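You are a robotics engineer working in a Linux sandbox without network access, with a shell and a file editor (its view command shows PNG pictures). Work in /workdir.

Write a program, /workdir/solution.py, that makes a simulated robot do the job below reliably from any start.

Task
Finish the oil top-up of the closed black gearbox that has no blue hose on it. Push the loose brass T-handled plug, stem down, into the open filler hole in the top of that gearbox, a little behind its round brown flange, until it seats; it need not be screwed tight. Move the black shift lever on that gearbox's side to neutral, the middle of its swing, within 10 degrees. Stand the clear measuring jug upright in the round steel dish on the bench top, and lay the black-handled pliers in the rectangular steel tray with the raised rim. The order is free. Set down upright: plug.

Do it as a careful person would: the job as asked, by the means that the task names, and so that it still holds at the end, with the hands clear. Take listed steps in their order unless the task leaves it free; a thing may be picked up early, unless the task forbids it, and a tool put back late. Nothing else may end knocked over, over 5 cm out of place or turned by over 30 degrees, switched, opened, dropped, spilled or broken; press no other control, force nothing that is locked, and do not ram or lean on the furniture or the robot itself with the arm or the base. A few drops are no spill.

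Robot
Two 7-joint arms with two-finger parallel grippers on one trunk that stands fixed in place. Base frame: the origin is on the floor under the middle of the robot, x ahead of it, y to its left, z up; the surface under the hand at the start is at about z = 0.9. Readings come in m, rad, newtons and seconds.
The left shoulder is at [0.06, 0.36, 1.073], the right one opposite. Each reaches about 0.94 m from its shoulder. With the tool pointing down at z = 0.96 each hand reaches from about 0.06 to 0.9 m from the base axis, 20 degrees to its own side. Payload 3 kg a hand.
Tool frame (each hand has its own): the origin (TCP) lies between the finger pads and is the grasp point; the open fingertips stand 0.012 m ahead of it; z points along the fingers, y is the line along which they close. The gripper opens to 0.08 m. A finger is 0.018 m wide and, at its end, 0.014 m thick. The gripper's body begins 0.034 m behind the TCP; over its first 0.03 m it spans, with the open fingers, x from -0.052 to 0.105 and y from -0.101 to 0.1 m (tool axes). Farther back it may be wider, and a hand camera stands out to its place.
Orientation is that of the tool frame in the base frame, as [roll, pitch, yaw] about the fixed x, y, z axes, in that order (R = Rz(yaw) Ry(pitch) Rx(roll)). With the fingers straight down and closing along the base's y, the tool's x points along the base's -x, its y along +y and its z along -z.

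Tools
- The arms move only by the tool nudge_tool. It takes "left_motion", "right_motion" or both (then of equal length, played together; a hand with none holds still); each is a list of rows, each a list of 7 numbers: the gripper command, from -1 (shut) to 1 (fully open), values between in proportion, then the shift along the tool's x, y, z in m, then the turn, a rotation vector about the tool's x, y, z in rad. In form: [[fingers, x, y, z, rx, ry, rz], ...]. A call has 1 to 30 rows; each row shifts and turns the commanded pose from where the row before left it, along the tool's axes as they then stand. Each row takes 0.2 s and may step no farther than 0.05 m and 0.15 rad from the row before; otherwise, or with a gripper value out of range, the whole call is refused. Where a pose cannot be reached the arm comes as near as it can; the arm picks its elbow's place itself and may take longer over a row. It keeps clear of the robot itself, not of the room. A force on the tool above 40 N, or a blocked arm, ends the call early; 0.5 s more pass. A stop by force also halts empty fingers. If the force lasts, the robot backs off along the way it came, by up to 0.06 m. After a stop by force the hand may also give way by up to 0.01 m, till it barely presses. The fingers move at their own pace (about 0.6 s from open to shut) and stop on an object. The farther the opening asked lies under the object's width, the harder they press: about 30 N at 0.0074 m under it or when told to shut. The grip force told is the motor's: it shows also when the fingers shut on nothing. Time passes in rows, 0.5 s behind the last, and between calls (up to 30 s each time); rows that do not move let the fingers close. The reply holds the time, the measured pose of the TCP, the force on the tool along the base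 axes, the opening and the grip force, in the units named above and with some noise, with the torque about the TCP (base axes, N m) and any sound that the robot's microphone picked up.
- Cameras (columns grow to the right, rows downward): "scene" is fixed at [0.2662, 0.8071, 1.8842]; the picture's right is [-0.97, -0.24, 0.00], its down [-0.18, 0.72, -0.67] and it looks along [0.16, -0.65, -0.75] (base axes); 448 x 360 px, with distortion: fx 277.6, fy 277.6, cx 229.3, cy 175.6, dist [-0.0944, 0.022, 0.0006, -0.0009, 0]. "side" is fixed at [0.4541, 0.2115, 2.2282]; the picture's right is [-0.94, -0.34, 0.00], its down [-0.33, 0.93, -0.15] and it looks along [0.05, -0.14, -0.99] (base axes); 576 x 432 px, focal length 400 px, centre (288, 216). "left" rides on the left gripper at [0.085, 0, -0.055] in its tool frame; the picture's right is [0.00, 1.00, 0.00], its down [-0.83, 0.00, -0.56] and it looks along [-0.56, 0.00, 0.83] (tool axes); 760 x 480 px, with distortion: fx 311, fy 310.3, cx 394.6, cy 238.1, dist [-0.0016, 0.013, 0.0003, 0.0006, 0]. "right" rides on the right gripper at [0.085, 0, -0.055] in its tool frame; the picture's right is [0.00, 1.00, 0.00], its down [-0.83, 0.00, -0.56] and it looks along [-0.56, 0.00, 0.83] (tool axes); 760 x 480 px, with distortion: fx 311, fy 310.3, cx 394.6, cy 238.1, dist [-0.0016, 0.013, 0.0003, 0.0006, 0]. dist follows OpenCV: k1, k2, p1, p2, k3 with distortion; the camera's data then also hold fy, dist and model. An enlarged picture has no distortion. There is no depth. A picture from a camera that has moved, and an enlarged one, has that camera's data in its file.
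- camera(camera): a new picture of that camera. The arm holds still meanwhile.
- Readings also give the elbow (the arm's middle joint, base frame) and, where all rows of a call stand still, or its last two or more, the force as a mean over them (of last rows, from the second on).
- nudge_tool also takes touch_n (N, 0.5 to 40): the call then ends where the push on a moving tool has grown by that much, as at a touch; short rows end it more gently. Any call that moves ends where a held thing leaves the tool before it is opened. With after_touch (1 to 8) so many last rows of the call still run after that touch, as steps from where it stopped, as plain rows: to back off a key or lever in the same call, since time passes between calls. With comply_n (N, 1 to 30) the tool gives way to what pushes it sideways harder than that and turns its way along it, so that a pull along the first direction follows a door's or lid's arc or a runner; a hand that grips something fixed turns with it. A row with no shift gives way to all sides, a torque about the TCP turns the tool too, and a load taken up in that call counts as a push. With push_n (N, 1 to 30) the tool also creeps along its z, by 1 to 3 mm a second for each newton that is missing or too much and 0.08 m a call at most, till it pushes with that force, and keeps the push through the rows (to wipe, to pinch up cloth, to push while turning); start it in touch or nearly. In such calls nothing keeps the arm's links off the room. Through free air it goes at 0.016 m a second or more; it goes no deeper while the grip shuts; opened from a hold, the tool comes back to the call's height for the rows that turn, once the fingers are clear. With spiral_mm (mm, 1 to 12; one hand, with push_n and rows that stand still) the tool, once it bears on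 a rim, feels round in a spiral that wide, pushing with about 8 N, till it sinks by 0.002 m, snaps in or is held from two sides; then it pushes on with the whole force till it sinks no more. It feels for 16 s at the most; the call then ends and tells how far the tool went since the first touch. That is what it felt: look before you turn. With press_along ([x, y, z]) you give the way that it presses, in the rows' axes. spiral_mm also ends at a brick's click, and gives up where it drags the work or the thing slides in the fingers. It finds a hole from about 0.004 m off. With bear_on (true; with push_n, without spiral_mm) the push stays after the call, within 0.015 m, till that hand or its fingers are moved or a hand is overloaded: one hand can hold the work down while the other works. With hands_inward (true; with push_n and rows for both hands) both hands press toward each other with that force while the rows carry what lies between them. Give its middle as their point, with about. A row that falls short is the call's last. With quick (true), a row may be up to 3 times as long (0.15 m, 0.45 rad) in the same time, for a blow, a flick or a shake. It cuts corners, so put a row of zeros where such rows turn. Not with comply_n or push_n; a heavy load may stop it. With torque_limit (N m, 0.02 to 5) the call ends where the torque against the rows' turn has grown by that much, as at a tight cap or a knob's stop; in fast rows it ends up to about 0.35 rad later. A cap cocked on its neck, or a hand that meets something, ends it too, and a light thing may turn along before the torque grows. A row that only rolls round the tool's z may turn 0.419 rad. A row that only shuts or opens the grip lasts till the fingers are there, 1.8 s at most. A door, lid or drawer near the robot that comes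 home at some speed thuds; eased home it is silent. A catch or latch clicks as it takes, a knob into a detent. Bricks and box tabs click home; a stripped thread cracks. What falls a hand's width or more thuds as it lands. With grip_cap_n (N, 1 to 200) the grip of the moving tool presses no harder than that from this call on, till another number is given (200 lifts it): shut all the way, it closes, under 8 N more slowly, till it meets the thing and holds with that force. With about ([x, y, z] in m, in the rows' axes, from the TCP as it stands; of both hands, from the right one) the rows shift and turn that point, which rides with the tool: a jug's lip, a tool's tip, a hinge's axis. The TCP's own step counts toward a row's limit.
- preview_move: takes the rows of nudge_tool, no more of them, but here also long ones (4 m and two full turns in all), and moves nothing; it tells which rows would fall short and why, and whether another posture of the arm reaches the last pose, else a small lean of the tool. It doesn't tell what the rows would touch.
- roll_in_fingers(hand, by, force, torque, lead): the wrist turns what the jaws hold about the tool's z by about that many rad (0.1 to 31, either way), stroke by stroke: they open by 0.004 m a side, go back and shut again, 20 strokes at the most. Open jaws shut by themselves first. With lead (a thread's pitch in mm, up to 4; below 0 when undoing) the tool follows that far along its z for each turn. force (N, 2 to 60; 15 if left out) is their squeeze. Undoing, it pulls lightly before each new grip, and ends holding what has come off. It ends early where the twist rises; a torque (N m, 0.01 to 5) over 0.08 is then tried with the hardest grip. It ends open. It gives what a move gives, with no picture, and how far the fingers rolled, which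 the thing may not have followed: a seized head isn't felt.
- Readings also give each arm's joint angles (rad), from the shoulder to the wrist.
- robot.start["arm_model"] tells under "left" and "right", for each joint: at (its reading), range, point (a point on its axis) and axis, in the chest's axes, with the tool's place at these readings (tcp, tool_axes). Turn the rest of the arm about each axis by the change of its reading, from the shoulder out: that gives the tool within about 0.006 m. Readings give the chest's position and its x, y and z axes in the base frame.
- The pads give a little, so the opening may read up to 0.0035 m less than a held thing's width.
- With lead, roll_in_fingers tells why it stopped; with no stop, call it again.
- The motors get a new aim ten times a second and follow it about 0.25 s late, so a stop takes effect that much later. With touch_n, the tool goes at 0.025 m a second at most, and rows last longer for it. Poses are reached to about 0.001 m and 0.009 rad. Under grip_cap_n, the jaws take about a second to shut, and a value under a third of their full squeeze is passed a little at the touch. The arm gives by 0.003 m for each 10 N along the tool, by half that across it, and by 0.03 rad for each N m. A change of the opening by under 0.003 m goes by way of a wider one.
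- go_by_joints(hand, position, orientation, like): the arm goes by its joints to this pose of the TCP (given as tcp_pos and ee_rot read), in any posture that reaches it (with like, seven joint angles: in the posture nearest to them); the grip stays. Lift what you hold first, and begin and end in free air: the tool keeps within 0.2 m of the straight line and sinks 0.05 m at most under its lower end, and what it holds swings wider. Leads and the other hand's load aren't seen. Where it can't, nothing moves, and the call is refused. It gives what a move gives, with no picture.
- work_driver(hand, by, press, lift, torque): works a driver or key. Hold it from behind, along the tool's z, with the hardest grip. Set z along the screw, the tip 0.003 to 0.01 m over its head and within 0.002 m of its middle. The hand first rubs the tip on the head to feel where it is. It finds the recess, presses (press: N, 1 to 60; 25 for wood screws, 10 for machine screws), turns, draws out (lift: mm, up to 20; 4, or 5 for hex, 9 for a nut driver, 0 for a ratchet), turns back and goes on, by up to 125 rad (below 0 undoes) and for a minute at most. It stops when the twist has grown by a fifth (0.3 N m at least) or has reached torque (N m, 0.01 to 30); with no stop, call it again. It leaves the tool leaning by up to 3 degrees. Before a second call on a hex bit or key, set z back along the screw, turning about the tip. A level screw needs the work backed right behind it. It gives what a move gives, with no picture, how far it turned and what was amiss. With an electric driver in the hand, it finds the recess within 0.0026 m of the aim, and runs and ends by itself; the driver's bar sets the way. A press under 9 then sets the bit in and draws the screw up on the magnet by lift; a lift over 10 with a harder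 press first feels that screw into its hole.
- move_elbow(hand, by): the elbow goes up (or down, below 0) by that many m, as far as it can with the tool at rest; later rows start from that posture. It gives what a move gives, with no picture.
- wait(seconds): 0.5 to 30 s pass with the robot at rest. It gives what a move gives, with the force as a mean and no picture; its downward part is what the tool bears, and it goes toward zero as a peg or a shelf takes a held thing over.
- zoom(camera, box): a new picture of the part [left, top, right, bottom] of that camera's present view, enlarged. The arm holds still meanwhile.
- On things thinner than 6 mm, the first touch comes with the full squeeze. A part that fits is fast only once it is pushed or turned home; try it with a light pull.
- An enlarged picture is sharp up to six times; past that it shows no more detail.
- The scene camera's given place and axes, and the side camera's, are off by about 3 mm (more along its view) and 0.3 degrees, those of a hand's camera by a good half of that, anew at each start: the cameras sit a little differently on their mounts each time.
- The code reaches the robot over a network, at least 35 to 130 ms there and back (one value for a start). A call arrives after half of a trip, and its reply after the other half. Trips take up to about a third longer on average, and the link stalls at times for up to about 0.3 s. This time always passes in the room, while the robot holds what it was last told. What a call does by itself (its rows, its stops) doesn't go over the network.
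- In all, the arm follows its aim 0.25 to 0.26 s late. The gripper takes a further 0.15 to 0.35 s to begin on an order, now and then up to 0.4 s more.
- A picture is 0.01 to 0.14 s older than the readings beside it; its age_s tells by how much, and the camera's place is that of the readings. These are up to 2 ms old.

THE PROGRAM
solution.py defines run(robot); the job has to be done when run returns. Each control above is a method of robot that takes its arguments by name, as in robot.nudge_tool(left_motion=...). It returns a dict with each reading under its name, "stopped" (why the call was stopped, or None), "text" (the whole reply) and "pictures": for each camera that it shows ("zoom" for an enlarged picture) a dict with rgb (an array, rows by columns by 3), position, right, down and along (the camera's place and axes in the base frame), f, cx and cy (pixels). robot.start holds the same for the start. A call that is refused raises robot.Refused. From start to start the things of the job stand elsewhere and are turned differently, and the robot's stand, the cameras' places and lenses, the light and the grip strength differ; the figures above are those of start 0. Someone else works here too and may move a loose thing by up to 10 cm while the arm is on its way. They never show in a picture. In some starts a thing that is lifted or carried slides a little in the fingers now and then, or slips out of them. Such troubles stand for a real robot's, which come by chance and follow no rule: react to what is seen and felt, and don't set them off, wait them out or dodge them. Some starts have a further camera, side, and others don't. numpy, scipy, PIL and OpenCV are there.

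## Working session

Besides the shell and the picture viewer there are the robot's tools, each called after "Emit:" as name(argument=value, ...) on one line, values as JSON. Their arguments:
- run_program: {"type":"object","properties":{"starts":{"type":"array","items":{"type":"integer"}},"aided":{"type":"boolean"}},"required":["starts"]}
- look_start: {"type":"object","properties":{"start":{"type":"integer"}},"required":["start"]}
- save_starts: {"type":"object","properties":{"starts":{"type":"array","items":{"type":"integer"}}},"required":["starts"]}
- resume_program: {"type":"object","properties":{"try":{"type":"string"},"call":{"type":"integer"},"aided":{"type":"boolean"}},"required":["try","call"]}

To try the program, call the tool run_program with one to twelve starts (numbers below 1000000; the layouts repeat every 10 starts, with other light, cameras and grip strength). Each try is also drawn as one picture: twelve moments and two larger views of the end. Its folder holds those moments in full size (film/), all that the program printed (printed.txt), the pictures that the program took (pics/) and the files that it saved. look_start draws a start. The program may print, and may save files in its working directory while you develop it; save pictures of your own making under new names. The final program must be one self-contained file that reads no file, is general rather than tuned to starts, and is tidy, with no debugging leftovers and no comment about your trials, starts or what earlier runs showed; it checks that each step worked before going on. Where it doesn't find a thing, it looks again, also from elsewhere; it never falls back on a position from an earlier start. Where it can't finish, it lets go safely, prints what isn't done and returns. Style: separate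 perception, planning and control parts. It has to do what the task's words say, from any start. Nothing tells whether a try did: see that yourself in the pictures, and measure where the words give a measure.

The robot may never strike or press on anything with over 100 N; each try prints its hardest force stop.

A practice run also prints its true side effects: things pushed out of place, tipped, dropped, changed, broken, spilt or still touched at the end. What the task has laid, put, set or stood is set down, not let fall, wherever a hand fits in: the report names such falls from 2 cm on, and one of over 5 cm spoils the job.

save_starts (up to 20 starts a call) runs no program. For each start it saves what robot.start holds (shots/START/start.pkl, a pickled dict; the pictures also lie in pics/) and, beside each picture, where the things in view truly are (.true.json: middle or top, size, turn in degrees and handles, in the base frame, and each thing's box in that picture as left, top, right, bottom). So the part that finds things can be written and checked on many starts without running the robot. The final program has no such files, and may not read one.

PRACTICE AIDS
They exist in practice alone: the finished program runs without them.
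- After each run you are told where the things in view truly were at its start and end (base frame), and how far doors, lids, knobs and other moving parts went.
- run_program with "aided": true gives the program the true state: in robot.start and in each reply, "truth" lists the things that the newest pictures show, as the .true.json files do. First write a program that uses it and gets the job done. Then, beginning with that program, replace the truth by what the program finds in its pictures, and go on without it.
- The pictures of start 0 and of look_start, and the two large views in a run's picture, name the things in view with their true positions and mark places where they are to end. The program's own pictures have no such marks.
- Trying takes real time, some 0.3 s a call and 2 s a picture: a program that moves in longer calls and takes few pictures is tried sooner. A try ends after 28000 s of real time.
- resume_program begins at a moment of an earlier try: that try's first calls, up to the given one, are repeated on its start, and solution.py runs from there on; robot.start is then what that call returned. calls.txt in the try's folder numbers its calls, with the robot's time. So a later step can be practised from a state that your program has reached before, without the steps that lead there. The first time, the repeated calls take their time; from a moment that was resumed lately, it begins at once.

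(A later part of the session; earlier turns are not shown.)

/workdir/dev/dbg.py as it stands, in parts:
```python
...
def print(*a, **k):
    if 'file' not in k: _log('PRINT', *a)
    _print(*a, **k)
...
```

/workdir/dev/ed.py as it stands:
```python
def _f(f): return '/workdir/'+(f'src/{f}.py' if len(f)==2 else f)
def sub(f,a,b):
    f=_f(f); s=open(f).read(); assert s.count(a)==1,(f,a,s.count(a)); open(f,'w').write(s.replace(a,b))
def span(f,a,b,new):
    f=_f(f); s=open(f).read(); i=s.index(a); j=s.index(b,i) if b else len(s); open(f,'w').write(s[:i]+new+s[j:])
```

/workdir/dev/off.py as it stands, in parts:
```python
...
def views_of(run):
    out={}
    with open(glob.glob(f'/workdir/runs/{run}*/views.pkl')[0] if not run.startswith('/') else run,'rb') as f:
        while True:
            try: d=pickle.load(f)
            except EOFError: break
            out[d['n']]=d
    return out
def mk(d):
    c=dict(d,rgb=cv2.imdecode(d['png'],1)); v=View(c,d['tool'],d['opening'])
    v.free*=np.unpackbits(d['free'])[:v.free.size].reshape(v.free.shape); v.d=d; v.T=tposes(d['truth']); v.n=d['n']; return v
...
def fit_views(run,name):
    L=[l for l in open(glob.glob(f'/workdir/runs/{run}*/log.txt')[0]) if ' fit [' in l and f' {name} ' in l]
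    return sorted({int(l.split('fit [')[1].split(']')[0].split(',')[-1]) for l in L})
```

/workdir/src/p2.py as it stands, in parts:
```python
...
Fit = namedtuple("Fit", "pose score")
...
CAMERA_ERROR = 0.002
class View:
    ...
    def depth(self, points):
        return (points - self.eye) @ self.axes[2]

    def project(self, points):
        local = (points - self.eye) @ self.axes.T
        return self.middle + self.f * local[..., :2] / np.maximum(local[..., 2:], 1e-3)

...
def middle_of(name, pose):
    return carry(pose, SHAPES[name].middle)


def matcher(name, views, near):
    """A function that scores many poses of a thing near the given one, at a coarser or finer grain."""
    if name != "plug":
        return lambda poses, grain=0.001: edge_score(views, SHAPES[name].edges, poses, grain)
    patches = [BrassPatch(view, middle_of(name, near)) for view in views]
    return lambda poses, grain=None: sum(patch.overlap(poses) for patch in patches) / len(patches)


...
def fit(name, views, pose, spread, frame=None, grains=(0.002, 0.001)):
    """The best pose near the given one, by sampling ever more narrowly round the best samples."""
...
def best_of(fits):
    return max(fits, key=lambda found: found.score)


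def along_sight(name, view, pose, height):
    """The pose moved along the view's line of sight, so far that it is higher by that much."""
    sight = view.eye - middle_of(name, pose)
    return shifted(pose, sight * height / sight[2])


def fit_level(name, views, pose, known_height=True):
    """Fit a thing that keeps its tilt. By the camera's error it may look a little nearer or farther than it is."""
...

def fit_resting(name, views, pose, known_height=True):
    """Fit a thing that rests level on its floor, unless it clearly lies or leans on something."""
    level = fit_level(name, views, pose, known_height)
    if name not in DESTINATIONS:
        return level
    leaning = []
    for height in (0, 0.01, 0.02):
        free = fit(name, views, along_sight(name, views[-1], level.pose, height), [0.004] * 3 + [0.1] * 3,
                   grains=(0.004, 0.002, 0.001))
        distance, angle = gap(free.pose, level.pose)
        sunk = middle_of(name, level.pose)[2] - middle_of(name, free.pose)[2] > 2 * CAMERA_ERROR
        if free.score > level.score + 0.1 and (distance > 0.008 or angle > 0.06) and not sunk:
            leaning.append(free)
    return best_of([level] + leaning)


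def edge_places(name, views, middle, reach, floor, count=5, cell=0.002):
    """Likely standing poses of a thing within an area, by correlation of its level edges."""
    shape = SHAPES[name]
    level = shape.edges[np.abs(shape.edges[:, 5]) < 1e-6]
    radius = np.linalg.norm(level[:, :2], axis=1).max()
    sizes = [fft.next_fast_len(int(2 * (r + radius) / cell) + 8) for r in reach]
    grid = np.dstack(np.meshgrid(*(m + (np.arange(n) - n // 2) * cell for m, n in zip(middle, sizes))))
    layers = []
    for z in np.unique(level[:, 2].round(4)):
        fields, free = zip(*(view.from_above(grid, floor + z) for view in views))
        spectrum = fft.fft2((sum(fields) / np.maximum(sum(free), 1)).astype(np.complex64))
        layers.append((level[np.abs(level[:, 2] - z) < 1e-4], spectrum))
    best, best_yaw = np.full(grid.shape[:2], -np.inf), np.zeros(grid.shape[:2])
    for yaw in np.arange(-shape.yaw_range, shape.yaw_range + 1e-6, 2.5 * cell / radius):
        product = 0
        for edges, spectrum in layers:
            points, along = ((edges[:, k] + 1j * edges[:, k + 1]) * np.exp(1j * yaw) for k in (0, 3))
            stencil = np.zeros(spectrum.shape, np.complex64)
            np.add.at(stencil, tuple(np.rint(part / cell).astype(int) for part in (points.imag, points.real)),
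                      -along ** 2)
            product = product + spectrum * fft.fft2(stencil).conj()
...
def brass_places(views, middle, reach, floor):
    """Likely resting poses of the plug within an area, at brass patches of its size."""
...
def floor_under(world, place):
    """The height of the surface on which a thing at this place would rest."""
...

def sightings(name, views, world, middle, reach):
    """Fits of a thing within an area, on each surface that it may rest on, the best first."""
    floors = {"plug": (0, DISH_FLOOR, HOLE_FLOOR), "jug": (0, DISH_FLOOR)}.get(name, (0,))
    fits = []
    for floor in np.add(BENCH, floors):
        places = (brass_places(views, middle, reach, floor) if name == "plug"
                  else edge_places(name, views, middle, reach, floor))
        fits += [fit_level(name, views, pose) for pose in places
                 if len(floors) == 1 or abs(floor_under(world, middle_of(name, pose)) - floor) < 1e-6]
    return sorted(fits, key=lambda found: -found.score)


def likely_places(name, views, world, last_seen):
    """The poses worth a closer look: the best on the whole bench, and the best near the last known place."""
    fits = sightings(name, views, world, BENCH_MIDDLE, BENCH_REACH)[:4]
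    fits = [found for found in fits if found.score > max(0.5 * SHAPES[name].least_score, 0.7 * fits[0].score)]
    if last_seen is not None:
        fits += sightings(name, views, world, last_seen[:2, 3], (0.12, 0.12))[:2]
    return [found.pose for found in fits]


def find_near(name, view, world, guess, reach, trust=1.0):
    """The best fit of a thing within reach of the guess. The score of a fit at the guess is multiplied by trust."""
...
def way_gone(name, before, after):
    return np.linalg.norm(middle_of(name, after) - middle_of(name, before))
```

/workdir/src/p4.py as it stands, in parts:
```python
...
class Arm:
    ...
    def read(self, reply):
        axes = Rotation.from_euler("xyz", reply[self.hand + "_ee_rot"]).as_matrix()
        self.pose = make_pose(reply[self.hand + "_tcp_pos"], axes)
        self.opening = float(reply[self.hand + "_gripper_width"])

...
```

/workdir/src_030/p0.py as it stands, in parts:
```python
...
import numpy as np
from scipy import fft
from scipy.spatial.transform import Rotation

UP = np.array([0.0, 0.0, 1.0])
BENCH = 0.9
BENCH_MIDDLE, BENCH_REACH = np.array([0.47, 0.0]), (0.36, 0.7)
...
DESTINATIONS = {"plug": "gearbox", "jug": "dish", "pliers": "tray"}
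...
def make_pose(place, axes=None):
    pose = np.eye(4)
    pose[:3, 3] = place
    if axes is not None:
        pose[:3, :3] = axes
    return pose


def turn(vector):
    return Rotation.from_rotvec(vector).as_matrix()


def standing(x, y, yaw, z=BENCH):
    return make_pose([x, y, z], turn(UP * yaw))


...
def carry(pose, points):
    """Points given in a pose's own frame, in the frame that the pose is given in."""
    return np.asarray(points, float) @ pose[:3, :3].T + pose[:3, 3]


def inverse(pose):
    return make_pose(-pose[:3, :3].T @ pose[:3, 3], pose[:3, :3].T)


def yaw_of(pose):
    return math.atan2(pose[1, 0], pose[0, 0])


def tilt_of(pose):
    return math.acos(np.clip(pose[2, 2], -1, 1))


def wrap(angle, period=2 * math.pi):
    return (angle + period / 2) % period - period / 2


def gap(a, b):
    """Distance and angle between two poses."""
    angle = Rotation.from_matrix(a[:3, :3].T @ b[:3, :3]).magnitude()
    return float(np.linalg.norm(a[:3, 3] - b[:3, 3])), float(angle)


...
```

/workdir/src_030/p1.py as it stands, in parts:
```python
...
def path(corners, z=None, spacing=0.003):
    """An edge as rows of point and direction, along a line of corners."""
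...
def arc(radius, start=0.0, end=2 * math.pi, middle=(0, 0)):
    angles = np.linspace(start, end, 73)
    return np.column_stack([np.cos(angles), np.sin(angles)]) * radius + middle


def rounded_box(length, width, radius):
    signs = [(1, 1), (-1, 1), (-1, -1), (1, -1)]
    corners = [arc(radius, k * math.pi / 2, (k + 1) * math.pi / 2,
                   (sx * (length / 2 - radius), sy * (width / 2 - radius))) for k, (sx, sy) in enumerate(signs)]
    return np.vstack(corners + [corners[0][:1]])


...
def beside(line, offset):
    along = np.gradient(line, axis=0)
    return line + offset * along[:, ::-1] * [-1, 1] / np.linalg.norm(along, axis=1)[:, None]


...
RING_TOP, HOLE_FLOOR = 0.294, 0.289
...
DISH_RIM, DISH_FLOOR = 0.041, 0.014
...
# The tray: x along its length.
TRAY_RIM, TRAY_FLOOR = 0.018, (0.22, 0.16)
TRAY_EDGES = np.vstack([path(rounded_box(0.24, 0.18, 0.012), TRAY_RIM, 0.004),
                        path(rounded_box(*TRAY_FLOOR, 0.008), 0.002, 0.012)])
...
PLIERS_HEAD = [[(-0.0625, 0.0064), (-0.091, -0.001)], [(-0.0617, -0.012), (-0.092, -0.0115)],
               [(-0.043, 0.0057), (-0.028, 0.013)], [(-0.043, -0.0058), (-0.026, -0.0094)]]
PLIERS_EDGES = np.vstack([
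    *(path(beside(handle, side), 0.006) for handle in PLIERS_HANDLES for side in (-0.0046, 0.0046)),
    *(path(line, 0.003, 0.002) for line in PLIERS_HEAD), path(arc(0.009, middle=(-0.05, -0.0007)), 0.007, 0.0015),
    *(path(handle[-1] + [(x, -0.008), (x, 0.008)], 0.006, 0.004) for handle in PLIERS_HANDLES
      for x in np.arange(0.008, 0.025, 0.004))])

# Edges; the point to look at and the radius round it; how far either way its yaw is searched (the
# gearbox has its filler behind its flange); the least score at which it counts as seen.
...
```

```bash
cd /workdir/dev && cat > t26.py <<'E'
from off import *
out=[]
for f in sorted(glob.glob('/workdir/runs/0[123]*/views.pkl')):
    V=views_of(f); run=f.split('/')[-2]
    for n,d in V.items():
        t=d['truth'].get('circlip pliers')
        if t is None or not .006<d['opening']<.012 or d['held'] is None: continue
        if np.linalg.norm(np.array(t['centre'])-d['tool'][:3,3])>.08 or t['centre'][2]<.93: continue
        v=mk(d); P=d['tool']@d['held']
        s=matcher('pliers',[v],P)(P[None],.002)[0]
        g=fit('pliers',[v],P,[.001,.001,.002,.15,.1,.02],d['tool'],grains=(.004,.002,.001))
        low=lambda Q: carry(Q,PLIERS_EDGES[:,:3])[:,2].min()
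        print(run,n,'true tilt',t.get('tilt'),'foot',t['foot_top_z'][0],'| expected tilt',round(np.degrees(tilt_of(P))),f'score {s:.2f} fit {g.score:.2f} tilt',round(np.degrees(tilt_of(g.pose))),'sag',round(1e3*(low(P)-low(g.pose))))
E
python t26.py | awk '{print}' | cut -c1-130
```

```text
014_start14 76 true tilt 0 foot 0.948 | expected tilt 0 score 0.41 fit 0.54 tilt 3 sag 6
014_start14 79 true tilt 1 foot 0.951 | expected tilt 0 score 0.51 fit 0.67 tilt 5 sag 3
014_start15 163 true tilt 0 foot 0.947 | expected tilt 0 score 0.21 fit 0.46 tilt 20 sag 17
014_start15 166 true tilt 0 foot 0.949 | expected tilt 0 score 0.28 fit 0.56 tilt 15 sag 7
014_start23 68 true tilt 0 foot 0.948 | expected tilt 0 score 0.42 fit 0.59 tilt 4 sag 2
014_start23 71 true tilt 0 foot 0.951 | expected tilt 0 score 0.55 fit 0.49 tilt 3 sag -3
015_start20 74 true tilt 0 foot 0.948 | expected tilt 0 score 0.30 fit 0.38 tilt 14 sag 12
015_start20 77 true tilt 0 foot 0.945 | expected tilt 0 score 0.66 fit 0.74 tilt 5 sag 1
015_start21 73 true tilt 0 foot 0.947 | expected tilt 0 score 0.42 fit 0.54 tilt 6 sag 10
015_start21 76 true tilt 0 foot 0.95 | expected tilt 0 score 0.62 fit 0.66 tilt 2 sag -1
015_start21 106 true tilt 0 foot 0.948 | expected tilt 0 score 0.36 fit 0.59 tilt 6 sag 9
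015_start21 109 true tilt 0 foot 0.949 | expected tilt 0 score 0.30 fit 0.64 tilt 7 sag 5
015_start21 140 true tilt 0 foot 0.948 | expected tilt 0 score 0.43 fit 0.56 tilt 6 sag 9
015_start21 143 true tilt 0 foot 0.95 | expected tilt 1 score 0.64 fit 0.73 tilt 3 sag -2
015_start21 173 true tilt 0 foot 0.947 | expected tilt 0 score 0.41 fit 0.54 tilt 4 sag 7
015_start21 176 true tilt 0 foot 0.948 | expected tilt 0 score 0.50 fit 0.66 tilt 2 sag -1
015_start21 215 true tilt 0 foot 0.948 | expected tilt 0 score 0.16 fit 0.81 tilt 4 sag -1
015_start21 218 true tilt 0 foot 0.948 | expected tilt 0 score 0.80 fit 0.90 tilt 3 sag 3
015_start22 81 true tilt 0 foot 0.948 | expected tilt 0 score 0.28 fit 0.60 tilt 5 sag 10
015_start22 84 true tilt 0 foot 0.95 | expected tilt 0 score 0.25 fit 0.66 tilt 4 sag 0
015_start25 66 true tilt 0 foot 0.948 | expected tilt 0 score 0.28 fit 0.38 tilt 12 sag 10
015_start25 69 true tilt 0 foot 0.95 | expected tilt 0 score 0.48 fit 0.72 tilt 2 sag -1
015_start26 76 true tilt 0 foot 0.948 | expected tilt 0 score 0.44 fit 0.46 tilt 10 sag 18
015_start26 79 true tilt 3 foot 0.948 | expected tilt 0 score 0.52 fit 0.65 tilt 4 sag 0
015_start27 61 true tilt 0 foot 0.948 | expected tilt 0 score 0.45 fit 0.50 tilt 17 sag 22
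015_start27 64 true tilt 0 foot 0.951 | expected tilt 0 score 0.60 fit 0.74 tilt 4 sag 2
015_start28 130 true tilt 0 foot 0.948 | expected tilt 0 score 0.32 fit 0.43 tilt 8 sag 11
015_start28 133 true tilt 0 foot 0.949 | expected tilt 0 score 0.69 fit 0.76 tilt 2 sag -1
015_start29 67 true tilt 0 foot 0.947 | expected tilt 0 score 0.11 fit 0.87 tilt 5 sag -1
015_start29 70 true tilt 1 foot 0.948 | expected tilt 0 score 0.76 fit 0.89 tilt 8 sag 3
018_start20 74 true tilt 0 foot 0.949 | expected tilt 0 score 0.39 fit 0.72 tilt 5 sag 1
018_start21 69 true tilt 0 foot 0.949 | expected tilt 0 score 0.35 fit 0.88 tilt 5 sag 4
018_start28 82 true tilt 3 foot 0.946 | expected tilt 0 score 0.56 fit 0.86 tilt 2 sag 2
018_start30 69 true tilt 1 foot 0.95 | expected tilt 0 score 0.30 fit 0.71 tilt 0 sag -1
018_start34 76 true tilt 1 foot 0.949 | expected tilt 0 score 0.45 fit 0.91 tilt 5 sag 4
018_start37 66 true tilt 0 foot 0.951 | expected tilt 0 score 0.65 fit 0.81 tilt 3 sag -2
020_start28 71 true tilt 0 foot 0.95 | expected tilt 0 score 0.67 fit 0.93 tilt 2 sag 1
020_start34 100 true tilt 1 foot 0.949 | expected tilt 0 score 0.83 fit 0.91 tilt 5 sag 4
020_start41 72 true tilt 1 foot 0.95 | expected tilt 1 score 0.76 fit 0.89 tilt 1 sag 6
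020_start42 93 true tilt 1 foot 0.949 | expected tilt 0 score 0.44 fit 0.63 tilt 13 sag 10
020_start43 63 true tilt 1 foot 0.949 | expected tilt 0 score 0.32 fit 0.62 tilt 10 sag 10
020_start46 104 true tilt 1 foot 0.95 | expected tilt 0 score 0.79 fit 0.92 tilt 4 sag 2
022_start60 73 true tilt 0 foot 0.946 | expected tilt 0 score 0.54 fit 0.64 tilt 3 sag 0
022_start61 73 true tilt 0 foot 0.95 | expected tilt 0 score 0.51 fit 0.88 tilt 3 sag 3
022_start62 70 true tilt 0 foot 0.95 | expected tilt 0 score 0.64 fit 0.79 tilt 1 sag -2
022_start63 65 true tilt 1 foot 0.95 | expected tilt 0 score 0.49 fit 0.65 tilt 4 sag 1
022_start64 83 true tilt 1 foot 0.948 | expected tilt 0 score 0.83 fit 0.88 tilt 5 sag 4
022_start65 71 true tilt 0 foot 0.95 | expected tilt 0 score 0.51 fit 0.67 tilt 3 sag 1
022_start66 126 true tilt 0 foot 0.952 | expected tilt 0 score 0.63 fit 0.67 tilt 5 sag 10
022_start67 151 true tilt 5 foot 0.947 | expected tilt 0 score 0.24 fit 0.60 tilt 13 sag 20
022_start68 66 true tilt 4 foot 0.945 | expected tilt 0 score 0.66 fit 0.86 tilt 3 sag 3
022_start69 72 true tilt 0 foot 0.95 | expected tilt 0 score 0.56 fit 0.91 tilt 5 sag 4
023_start70 75 true tilt 0 foot 0.95 | expected tilt 0 score 0.51 fit 0.69 tilt 4 sag 7
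023_start71 87 true tilt 3 foot 0.947 | expected tilt 0 score 0.85 fit 0.83 tilt 4 sag 4
023_start72 83 true tilt 4 foot 0.946 | expected tilt 0 score 0.51 fit 0.75 tilt 3 sag 2
023_start73 81 true tilt 0 foot 0.949 | expected tilt 0 score 0.58 fit 0.67 tilt 3 sag 0
023_start74 76 true tilt 0 foot 0.949 | expected tilt 0 score 0.41 fit 0.89 tilt 4 sag 5
023_start75 72 true tilt 0 foot 0.95 | expected tilt 0 score 0.27 fit 0.74 tilt 5 sag 1
023_start77 79 true tilt 0 foot 0.952 | expected tilt 0 score 0.59 fit 0.75 tilt 5 sag 1
023_start78 98 true tilt 0 foot 0.948 | expected tilt 0 score 0.69 fit 0.92 tilt 0 sag -2
023_start79 74 true tilt 0 foot 0.949 | expected tilt 0 score 0.54 fit 0.90 tilt 5 sag 3
027_start109 56 true tilt 1 foot 0.952 | expected tilt 0 score 0.72 fit 0.70 tilt 4 sag 1
028_start107 47 true tilt 4 foot 0.945 | expected tilt 0 score 0.27 fit 0.53 tilt 21 sag 16
029_start109 45 true tilt 4 foot 0.945 | expected tilt 0 score 0.26 fit 0.56 tilt 3 sag 2
032_start111 51 true tilt 1 foot 0.955 | expected tilt 0 score 0.48 fit 0.62 tilt 6 sag 0
033_start0 158 true tilt 43 foot 0.898 | expected tilt 0 score 0.25 fit 0.36 tilt 5 sag 2
033_start0 161 true tilt 42 foot 0.898 | expected tilt 0 score 0.30 fit 0.39 tilt 16 sag 17
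033_start0 197 true tilt 1 foot 0.95 | expected tilt 0 score 0.37 fit 0.66 tilt 6 sag 9
033_start3 75 true tilt 6 foot 0.943 | expected tilt 0 score 0.32 fit 0.64 tilt 8 sag 4
033_start3 188 true tilt 10 foot 0.943 | expected tilt 0 score 0.28 fit 0.69 tilt 10 sag 4
033_start3 191 true tilt 10 foot 0.943 | expected tilt 0 score 0.26 fit 0.59 tilt 20 sag 24
033_start3 270 true tilt 11 foot 0.945 | expected tilt 0 score 0.45 fit 0.62 tilt 6 sag 8
033_start3 325 true tilt 2 foot 0.946 | expected tilt 0 score 0.64 fit 0.63 tilt 5 sag 3
033_start3 418 true tilt 5 foot 0.952 | expected tilt 0 score 0.36 fit 0.61 tilt 11 sag 18
033_start8 134 true tilt 9 foot 0.928 | expected tilt 0 score 0.68 fit 0.94 tilt 7 sag 15
033_start8 178 true tilt 0 foot 0.954 | expected tilt 0 score 0.54 fit 0.74 tilt 6 sag 0
033_start8 235 true tilt 6 foot 0.949 | expected tilt 0 score 0.74 fit 0.85 tilt 2 sag -3
033_start8 290 true tilt 2 foot 0.946 | expected tilt 0 score 0.33 fit 0.85 tilt 6 sag 5
033_start8 343 true tilt 3 foot 0.946 | expected tilt 0 score 0.82 fit 0.86 tilt 3 sag 1
```

```bash
cd /workdir/dev && python - <<'E'
from ed import *
sub('p0','''from scipy import fft
''','''from scipy import fft
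from scipy.optimize import linprog
''')
sub('p1','''TRAY_RIM, TRAY_FLOOR = 0.018, (0.22, 0.16)
TRAY_EDGES = np.vstack([path(rounded_box(0.24, 0.18, 0.012), TRAY_RIM, 0.004),''','''TRAY_RIM, TRAY_OUTSIDE, TRAY_FLOOR = 0.018, (0.24, 0.18), (0.22, 0.16)
TRAY_EDGES = np.vstack([path(rounded_box(*TRAY_OUTSIDE, 0.012), TRAY_RIM, 0.004),''')
span('p1','PLIERS_EDGES = np.vstack([','# Edges; the point','''PLIERS_OUTLINE = np.vstack([
    *(path(beside(handle, side), 0.006) for handle in PLIERS_HANDLES for side in (-0.0046, 0.0046)),
    *(path(line, 0.003, 0.002) for line in PLIERS_HEAD), path(arc(0.009, middle=(-0.05, -0.0007)), 0.007, 0.0015)])
PLIERS_EDGES = np.vstack([PLIERS_OUTLINE, *(path(handle[-1] + [(x, -0.008), (x, 0.008)], 0.006, 0.004)
                                            for handle in PLIERS_HANDLES for x in np.arange(0.008, 0.025, 0.004))])

''')
span('p2','def fit_resting(','def edge_places(','''def fit_resting(name, views, pose, known_height=True):
    """Fit a thing that rests as the pose has it, unless it clearly lies or leans on something else."""
    fits = [fit_level(name, views, pose, known_height)]
    level = fits[0].pose
    for height in (0, 0.01, 0.02) if name in DESTINATIONS else ():
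        free = fit(name, views, along_sight(name, views[-1], level, height), [0.004] * 3 + [0.1] * 3,
                   grains=(0.004, 0.002, 0.001))
        distance, angle = gap(free.pose, level)
        sunk = middle_of(name, level)[2] - middle_of(name, free.pose)[2] > 2 * CAMERA_ERROR
        too_steep = name != "plug" and tilt_of(free.pose) > 0.45
        if (distance > 0.008 or angle > 0.06) and not sunk and not too_steep:
            fits.append(Fit(free.pose, free.score - 0.1))
    return best_of(fits)


def pliers_rest(pose, tray, balance):
    """How the pliers come to rest at this place, in the tray, on its rim or beside it, with their weight at balance."""
    level = standing(*pose[:2, 3], yaw_of(pose))
    points = carry(inverse(tray) @ level, PLIERS_OUTLINE[:, :3])[:, :2]
    inward = (np.divide(TRAY_OUTSIDE, 2) - np.abs(points)).min(axis=1)
    ground = np.interp(inward, (0, 0.001, 0.005, 0.01), (0, TRAY_RIM, TRAY_RIM, 0.003))
    plane = np.insert(PLIERS_OUTLINE[:, :2], 2, 1, axis=1)
    along, across, height = linprog([balance, 0, 1], -plane, -ground, bounds=(None, None)).x
    return level @ make_pose(UP * height, turn([across, -along, 0]))


def fit_by_tray(views, pose, tray, balance):
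    """Fit the pliers, giving them the height and tilt that the tray gives them where they are."""
    for _ in range(2):
        rest = pliers_rest(pose, tray, balance)
        place = along_sight("pliers", views[-1], pose, rest[2, 3] - pose[2, 3])[:3, 3]
        pose, score = fit_level("pliers", views, make_pose(place, rest[:3, :3]))
    return Fit(pose, score)


''')
span('p2','def sightings(','def likely_places(','''def resting_fits(name, views, world, pose, floor):
    """The fits near a pose that was found on the level of this floor, as far as the thing can rest there."""
    if name == "pliers" and "tray" in world and way_gone(name, pose, world["tray"]) < 0.25:
        return [best_of(fit_by_tray(views, pose, world["tray"], balance) for balance in (-0.04, 0.0))]
    below = floor_under(world, middle_of(name, pose)) if name in ("plug", "jug") else BENCH
    return [fit_level(name, views, pose)] if abs(below - floor) < 1e-6 else []


def sightings(name, views, world, middle, reach):
    """Fits of a thing within an area, on each surface that it may rest on, the best first."""
    floors = {"plug": (0, DISH_FLOOR, HOLE_FLOOR), "jug": (0, DISH_FLOOR), "pliers": (0, TRAY_RIM)}.get(name, (0,))
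    fits = []
    for floor in np.add(BENCH, floors):
        places = (brass_places(views, middle, reach, floor) if name == "plug"
                  else edge_places(name, views, middle, reach, floor))
        fits += [found for pose in places for found in resting_fits(name, views, world, pose, floor)]
    return sorted(fits, key=lambda found: -found.score)


''')
E
cat > t27.py <<'E'
# leaning pliers: far search and close looks, offline
from off import *
import re
for run in sys.argv[1:]:
    V=views_of(run); L=open(glob.glob(f'/workdir/runs/{run}*/log.txt')[0]).read().split('\n')
    for l in L:
        if ' LIES ' not in l: continue
        n=int(l[1:4]); 
        if run=='033_start0' and n>60: break
        t=eval(l[l.index('{'):]); vs=[mk(V[n-1]),mk(V[n])]; T=vs[1].T['pliers']; W={'tray':V[n]['world']['tray']}
        t0=time.time(); a=sightings('pliers',vs,W,BENCH_MIDDLE,BENCH_REACH)[:4]; b=sightings('pliers',vs,W,T[:2,3]+.02,(.12,.12))[:2]
        s=lambda f:f"{f.score:.2f}{'*' if way_gone('pliers',f.pose,T)<.03 and abs(wrap(yaw_of(f.pose)-yaw_of(T)))<.3 else ' '}t{np.degrees(tilt_of(f.pose)):.0f}"
        print(run,n,'true tilt',t['tilt'],'z',t['centre'][2],'| all',[s(f) for f in a],'near',[s(f) for f in b],f'{time.time()-t0:.1f}s')
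        out=[]
        for m in range(n+1,n+14):
            if m in V and V[m]['world'].get('tray') is not None:
                v=mk(V[m]); px=v.project(middle_of('pliers',T))
                if v.depth(T[:3,3])>0.1 and np.abs(px-[380,240]).max()<150 and np.linalg.norm(np.array(V[m]['truth']['circlip pliers']['centre'])-t['centre'])<.003:
                    G0=standing(*T[:2,3]+.005,yaw_of(T)+.05); f=find_near('pliers',v,W,G0,.015)
                    out.append(f"{m}(d{v.depth(T[:3,3]):.2f}) {s(f)} z{middle_of('pliers',f.pose)[2]:.3f} e{np.round(1e3*(f.pose-T)[:2,3])}")
        print('     ',' | '.join(out),flush=True)
E
export OMP_NUM_THREADS=1; (python t27.py 033_start0 033_start3 > o1.txt & python t27.py 033_start8 > o2.txt; wait); cat o1.txt o2.txt
```

```text
033_start0 47 true tilt 8 z 0.918 | all ['0.46*t10', '0.45 t0', '0.45 t0', '0.43*t10'] near ['0.47 t41', '0.46*t10'] 7.9s
      52(d0.55) 0.67*t8 z0.920 e[ 1. -0.] | 55(d0.55) 0.67*t8 z0.920 e[ 1. -0.] | 60(d0.45) 0.62*t8 z0.920 e[1. 1.]
033_start3 40 true tilt 10 z 0.919 | all ['0.50*t20', '0.48*t10', '0.45 t0', '0.43 t0'] near ['0.50*t20', '0.48*t10'] 7.6s
      41(d0.55) 0.56*t0 z0.907 e[-1. -2.] | 43(d0.55) 0.65*t0 z0.907 e[2. 2.] | 47(d0.55) 0.65*t0 z0.907 e[2. 2.] | 52(d0.21) 0.61*t8 z0.920 e[-1.  0.]
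033_start3 108 true tilt 27 z 0.906 | all ['0.60 t24', '0.44 t0', '0.43 t0', '0.41 t0'] near ['0.60 t25', '0.44 t18'] 8.3s
      109(d0.56) 0.65 t26 z0.917 e[-5. -1.] | 113(d0.56) 0.85 t25 z0.917 e[-5. -0.] | 115(d0.56) 0.85 t25 z0.917 e[-5. -0.] | 120(d0.22) 0.78 t25 z0.917 e[-4. -0.]
033_start3 222 true tilt 12 z 0.925 | all ['0.62*t11', '0.61*t11', '0.45 t0', '0.43 t0'] near ['0.61*t11', '0.44*t13'] 8.1s
      223(d0.53) 0.66*t11 z0.924 e[-3. -1.] | 228(d0.53) 0.70*t11 z0.924 e[-3.  0.] | 229(d0.53) 0.70*t11 z0.924 e[-3.  0.] | 234(d0.20) 0.70*t11 z0.925 e[-1. -1.]
033_start3 302 true tilt 0 z 0.923 | all ['0.68*t0', '0.68*t0', '0.45 t0', '0.43 t0'] near ['0.68*t0', '0.68*t0'] 7.4s
      303(d0.50) 0.66*t19 z0.926 e[-3.  0.] | 305(d0.50) 0.78*t0 z0.925 e[-3.  0.] | 309(d0.50) 0.78*t18 z0.926 e[-3.  1.] | 314(d0.19) 0.66*t0 z0.925 e[2. 2.]
033_start3 357 true tilt 11 z 0.922 | all ['0.44 t0', '0.43 t0', '0.41 t0', '0.40 t0'] near ['0.46*t11', '0.46*t10'] 6.4s
      358(d0.55) 0.47*t10 z0.923 e[-3. -1.] | 365(d0.55) 0.77*t10 z0.923 e[-2. -1.]
033_start8 43 true tilt 12 z 0.922 | all ['0.46*t0', '0.46*t0', '0.44 t0', '0.42 t7'] near ['0.46*t0', '0.46*t0'] 8.7s
      46(d0.57) 0.66*t12 z0.926 e[ 5. -1.] | 50(d0.57) 0.65*t12 z0.926 e[ 5. -1.]
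033_start8 158 true tilt 0 z 0.909 | all ['0.85*t0', '0.85*t0', '0.47 t18', '0.46 t12'] near ['0.85*t0', '0.85*t0'] 9.1s
      159(d0.51) 0.85*t0 z0.910 e[ 4. -1.] | 161(d0.51) 0.85*t0 z0.910 e[ 5. -0.] | 162(d0.51) 0.85*t0 z0.910 e[ 5. -0.] | 163(d0.51) 0.84*t0 z0.910 e[ 5. -0.] | 167(d0.18) 1.00*t0 z0.910 e[ 1. -2.] | 169(d0.12) 1.03*t0 z0.910 e[ 3. -2.]
033_start8 211 true tilt 8 z 0.917 | all ['0.62*t8', '0.61*t8', '0.44 t0', '0.42 t19'] near ['0.62*t8', '0.61*t8'] 10.0s
      214(d0.55) 0.79*t8 z0.919 e[4. 1.] | 218(d0.55) 0.79*t8 z0.919 e[4. 1.] | 219(d0.55) 0.78*t8 z0.919 e[4. 1.] | 223(d0.18) 0.71*t8 z0.920 e[1. 3.]
033_start8 268 true tilt 15 z 0.918 | all ['0.66*t16', '0.51*t13', '0.44 t13', '0.43 t19'] near ['0.66*t16', '0.56*t16'] 9.5s
      269(d0.56) 0.66*t16 z0.925 e[ 4. -1.] | 271(d0.56) 0.77*t16 z0.925 e[ 4. -1.] | 272(d0.56) 0.77*t16 z0.925 e[ 4. -1.] | 274(d0.56) 0.77*t16 z0.925 e[ 4. -1.] | 275(d0.56) 0.77*t16 z0.925 e[ 5. -1.] | 279(d0.20) 0.76*t14 z0.923 e[-2. -3.] | 281(d0.14) 0.83*t14 z0.923 e[-3. -3.]
033_start8 322 true tilt 0 z 0.923 | all ['0.48*t9', '0.44 t0', '0.42 t20', '0.40 t11'] near ['0.57*t0', '0.42 t18'] 8.4s
      325(d0.55) 0.72*t0 z0.907 e[9. 8.] | 327(d0.55) 0.71*t0 z0.907 e[9. 8.] | 332(d0.17) 0.65*t9 z0.923 e[2. 3.] | 334(d0.12) 0.71*t0 z0.925 e[3. 3.]
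```

```bash
cd /workdir; ls; cat build.sh; wc -l src/*.py; ls runs | tail -20
```

```text
__pycache__
build.sh
dev
pics
runs
shots
solution.py
src
src_015
src_022
src_024
src_030
start0
t1.py
t2.py
v
#!/bin/bash
cd /workdir; cat src/p0.py src/p1.py src/p2.py src/p3.py src/p4.py > solution.py
if [ "$1" != final ]; then cat dev/dbg.py "$@" >> solution.py; fi
python -c "import solution" && (python -m pyflakes solution.py 2>/dev/null; true)
   86 src/p0.py
  125 src/p1.py
  383 src/p2.py
  306 src/p3.py
  533 src/p4.py
 1433 total
025_start107
026_start109
027_start109
028_start107
029_start109
030_start110
030_start111
030_start112
030_start113
030_start114
030_start115
030_start116
030_start117
030_start118
030_start119
031_start111
032_start111
033_start0
033_start3
033_start8
```

```bash
cd /workdir; cat src/p0.py src/p1.py
```

```text
"""Finish a gearbox oil top-up: seat the filler plug, shift the lever to neutral,
stand the measuring jug in the dish and lay the pliers in the tray.

The file has four parts: shapes of the things, perception, planning and control.
Lengths are in metres and angles in radians. A pose is a 4 x 4 matrix in the base frame.
"""
import math
from collections import namedtuple
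from contextlib import suppress
from functools import cached_property, partial

import cv2
import numpy as np
from scipy import fft
from scipy.optimize import linprog
from scipy.spatial.transform import Rotation

UP = np.array([0.0, 0.0, 1.0])
BENCH = 0.9
BENCH_MIDDLE, BENCH_REACH = np.array([0.47, 0.0]), (0.36, 0.7)
THINGS = ["gearbox", "dish", "tray", "jug", "pliers", "plug"]
DESTINATIONS = {"plug": "gearbox", "jug": "dish", "pliers": "tray"}


# ---------------------------------------------------------------- poses

def make_pose(place, axes=None):
    pose = np.eye(4)
    pose[:3, 3] = place
    if axes is not None:
        pose[:3, :3] = axes
    return pose


def turn(vector):
    return Rotation.from_rotvec(vector).as_matrix()


def standing(x, y, yaw, z=BENCH):
    return make_pose([x, y, z], turn(UP * yaw))


def shifted(pose, shift):
    return make_pose(pose[:3, 3] + shift, pose[:3, :3])


def raised(pose, height):
    return shifted(pose, UP * height)


def backed(tool, distance):
    """The tool drawn back along its fingers."""
    return shifted(tool, -distance * tool[:3, 2])


def carry(pose, points):
    """Points given in a pose's own frame, in the frame that the pose is given in."""
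    return np.asarray(points, float) @ pose[:3, :3].T + pose[:3, 3]


def inverse(pose):
    return make_pose(-pose[:3, :3].T @ pose[:3, 3], pose[:3, :3].T)


def yaw_of(pose):
    return math.atan2(pose[1, 0], pose[0, 0])


def tilt_of(pose):
    return math.acos(np.clip(pose[2, 2], -1, 1))


def wrap(angle, period=2 * math.pi):
    return (angle + period / 2) % period - period / 2


def gap(a, b):
    """Distance and angle between two poses."""
    angle = Rotation.from_matrix(a[:3, :3].T @ b[:3, :3]).magnitude()
    return float(np.linalg.norm(a[:3, 3] - b[:3, 3])), float(angle)


def tool_down(place, yaw=0.0, lean=0.0):
    """Fingers down. At yaw 0 the camera is on the robot's side; a lean makes it look more steeply."""
    return make_pose(place, turn(UP * yaw) @ np.diag([-1.0, 1.0, -1.0]) @ turn([0, lean, 0]))


# ---------------------------------------------------------------- shapes of the things
# Each shape has its origin on the bench under the thing, with z up.

def path(corners, z=None, spacing=0.003):
    """An edge as rows of point and direction, along a line of corners."""
    corners = np.asarray(corners, float)
    if z is not None:
        corners = np.column_stack([corners, np.full(len(corners), z)])
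    run = np.append(0, np.cumsum(np.linalg.norm(np.diff(corners, axis=0), axis=1)))
    count = max(2, round(run[-1] / spacing))
    marks = (np.arange(count) + 0.5) * run[-1] / count
    before, points, after = (np.column_stack([np.interp(marks + side, run, c) for c in corners.T])
                             for side in (-spacing / 4, 0, spacing / 4))
    return np.hstack([points, (after - before) / np.linalg.norm(after - before, axis=1)[:, None]])


def arc(radius, start=0.0, end=2 * math.pi, middle=(0, 0)):
    angles = np.linspace(start, end, 73)
    return np.column_stack([np.cos(angles), np.sin(angles)]) * radius + middle


def rounded_box(length, width, radius):
    signs = [(1, 1), (-1, 1), (-1, -1), (1, -1)]
    corners = [arc(radius, k * math.pi / 2, (k + 1) * math.pi / 2,
                   (sx * (length / 2 - radius), sy * (width / 2 - radius))) for k, (sx, sy) in enumerate(signs)]
    return np.vstack(corners + [corners[0][:1]])


def prism(corners, bottom, top):
    return np.vstack([np.insert(corners, 2, z, axis=1) for z in (bottom, top)])


def beside(line, offset):
    along = np.gradient(line, axis=0)
    return line + offset * along[:, ::-1] * [-1, 1] / np.linalg.norm(along, axis=1)[:, None]


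# The gearbox: origin under the filler hole, x away from the flange.
RING_TOP, HOLE_FLOOR = 0.294, 0.289
FLANGE_MIDDLE, FLANGE_RADIUS = np.array([-0.1, -0.0365, 0.212]), 0.058
FILLER_EDGES = np.vstack([path(arc(radius), RING_TOP, 0.0015) for radius in (0.0167, 0.0092)])
NAME_PLATE = [(-0.013, -0.095), (-0.013, -0.041), (-0.004, -0.041), (0.002, -0.046), (0.011, -0.05),
              (0.011, -0.095), (-0.013, -0.095)]
FLANGE_EDGE = path(np.insert(arc(FLANGE_RADIUS), 0, 0, axis=1) + FLANGE_MIDDLE, spacing=0.005)
GEARBOX_EDGES = np.vstack([path(NAME_PLATE, 0.287), FILLER_EDGES[::3], FLANGE_EDGE])

# The lever: origin on its shaft at the plate's outer face, z along the lever, turning about y.
LEVER_SHAFT = np.array([-0.006, -0.1205, 0.266])
LEVER_EDGES = np.vstack([
    path([(-0.0082, 0, -0.002), (-0.0082, 0, 0.0335), (0.0082, 0, 0.0335), (0.0082, 0, -0.002)], spacing=0.002),
    path(np.insert(arc(0.0041, middle=(0, 0.028)), 1, -0.0123, axis=1), spacing=0.001),
    path(np.insert(arc(0.0066)[::12, ::-1], 1, -0.007, axis=1), spacing=0.001),
    *(path([(side, 0, 0.028), (side, -0.0123, 0.028)], spacing=0.001) for side in (-0.0041, 0.0041))])

# The plug: origin under the stem, x along the T-bar. Its parts are convex.
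BAR_HEIGHT, BAR_END, BAR_RADIUS = 0.0333, 0.0218, 0.0037
PLUG_MIDDLE = np.array([0, 0, 0.017])
PLUG_PARTS = [
    prism(arc(0.0078)[:-1:3], 0.0004, 0.0075),
    prism(arc(0.0132)[:-1:12], 0.0075, 0.0155),
    prism(arc(0.0038)[:-1:6], 0.0155, BAR_HEIGHT),
    np.vstack([np.roll(prism(arc(BAR_RADIUS * math.cos(a))[:-1:6], -end, end), 1, axis=1)
               for a in (0, 0.5, 1.0, 1.5) for end in [BAR_END - BAR_RADIUS * (1 - math.sin(a))]]) + UP * BAR_HEIGHT]
# It rests on its stem, on its side with the bar level, or on its side and one end of the bar.
PLUG_RESTS = [shifted(rest, -UP * carry(rest, np.vstack(PLUG_PARTS))[:, 2].min())
              for tilt, roll in ((0, 0), (113, 0), (73, 60), (73, -60))
              for rest in [make_pose(0, turn([math.radians(tilt), 0, 0]) @ turn(UP * math.radians(roll)))]]

# The jug: x towards the handle.
JUG_HEIGHT, JUG_RIM = 0.145, 0.0598
JUG_SPOUT = np.array([(-0.07, 0.007), (-0.072, 0), (-0.07, -0.007)])
JUG_EDGES = np.vstack([
    path(np.vstack([JUG_SPOUT[1:], arc(JUG_RIM, -2.4, 2.4), JUG_SPOUT[:2]]), JUG_HEIGHT),
    path(arc(0.0495), 0.002, 0.005), path(arc(0.0405), 0.001, 0.015),
    *(path([(0.06, side), (0.092, side)], 0.13, 0.002) for side in (-0.0107, 0.0107))])

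DISH_RIM, DISH_FLOOR = 0.041, 0.014
DISH_EDGES = np.vstack([path(arc(0.074), DISH_RIM), path(arc(0.0625), DISH_FLOOR, 0.008)])

# The tray: x along its length.
TRAY_RIM, TRAY_OUTSIDE, TRAY_FLOOR = 0.018, (0.24, 0.18), (0.22, 0.16)
TRAY_EDGES = np.vstack([path(rounded_box(*TRAY_OUTSIDE, 0.012), TRAY_RIM, 0.004),
                        path(rounded_box(*TRAY_FLOOR, 0.008), 0.002, 0.012)])

# The pliers: x from the jaws to the handles' ends. The crosswise strokes beyond the ends count
# against things whose arms run on.
PLIERS_HANDLES = np.array([
    [(-0.027, 0.0101), (0.0, 0.02), (0.02, 0.0251), (0.04, 0.0278), (0.06, 0.0278), (0.078, 0.0258)],
    [(-0.025, -0.0072), (0.0, -0.0161), (0.02, -0.0225), (0.04, -0.0265), (0.06, -0.027), (0.079, -0.0246)]])
PLIERS_HEAD = [[(-0.0625, 0.0064), (-0.091, -0.001)], [(-0.0617, -0.012), (-0.092, -0.0115)],
               [(-0.043, 0.0057), (-0.028, 0.013)], [(-0.043, -0.0058), (-0.026, -0.0094)]]
PLIERS_OUTLINE = np.vstack([
    *(path(beside(handle, side), 0.006) for handle in PLIERS_HANDLES for side in (-0.0046, 0.0046)),
    *(path(line, 0.003, 0.002) for line in PLIERS_HEAD), path(arc(0.009, middle=(-0.05, -0.0007)), 0.007, 0.0015)])
PLIERS_EDGES = np.vstack([PLIERS_OUTLINE, *(path(handle[-1] + [(x, -0.008), (x, 0.008)], 0.006, 0.004)
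                                            for handle in PLIERS_HANDLES for x in np.arange(0.008, 0.025, 0.004))])

# Edges; the point to look at and the radius round it; how far either way its yaw is searched (the
# gearbox has its filler behind its flange); the least score at which it counts as seen.
Shape = namedtuple("Shape", "edges middle radius yaw_range least_score")
SHAPES = {
    "gearbox": Shape(GEARBOX_EDGES, (-0.04, -0.04, 0.26), 0.1, math.pi / 2, 0.45),
    "filler": Shape(FILLER_EDGES, (0, 0, RING_TOP), 0.02, 0, 0.4),
    "lever": Shape(LEVER_EDGES, (0, 0, 0.015), 0.035, 0, 0.5),
    "plug": Shape(None, PLUG_MIDDLE, 0.03, math.pi, 0.68),
    "jug": Shape(JUG_EDGES, (0, 0, 0.1), 0.11, math.pi, 0.55),
    "dish": Shape(DISH_EDGES, (0, 0, 0.03), 0.08, 0, 0.65),
    "tray": Shape(TRAY_EDGES, (0, 0, 0.01), 0.15, math.pi / 2, 0.65),
    "pliers": Shape(PLIERS_EDGES, (-0.01, 0, 0.007), 0.1, math.pi, 0.52),
}

# Boxes (lowest and highest corner) that hold each thing, to keep clear of.
BOXES = {
    "gearbox": [((-0.118, -0.095, 0.154), (-0.08, 0.022, 0.27)), ((-0.08, -0.11, 0.1), (0.22, 0.05, 0.29)),
                ((0.025, -0.135, 0.1), (0.22, 0.075, 0.33)), ((-0.055, -0.115, 0), (0.14, 0.04, 0.1)),
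                ((-0.02, -0.175, 0), (0.04, -0.11, 0.09)), ((0.07, -0.215, 0.236), (0.096, 0.195, 0.26))],
    "jug": [((-0.065, -0.055, 0), (0.055, 0.055, JUG_HEIGHT)), ((0.055, -0.01, 0.025), (0.103, 0.01, 0.138))],
    "dish": [((-0.07, -0.07, 0), (0.07, 0.07, DISH_RIM))],
    "tray": [((-0.12, -0.09, 0), (0.12, -0.082, TRAY_RIM)), ((-0.12, 0.082, 0), (0.12, 0.09, TRAY_RIM)),
             ((-0.12, -0.09, 0), (-0.112, 0.09, TRAY_RIM)), ((0.112, -0.09, 0), (0.12, 0.09, TRAY_RIM))],
    "plug": [((-BAR_END, -0.012, 0), (BAR_END, 0.012, 0.037))],
    "pliers": [((-0.1, -0.032, 0), (0.08, 0.032, 0.012))],
}
```

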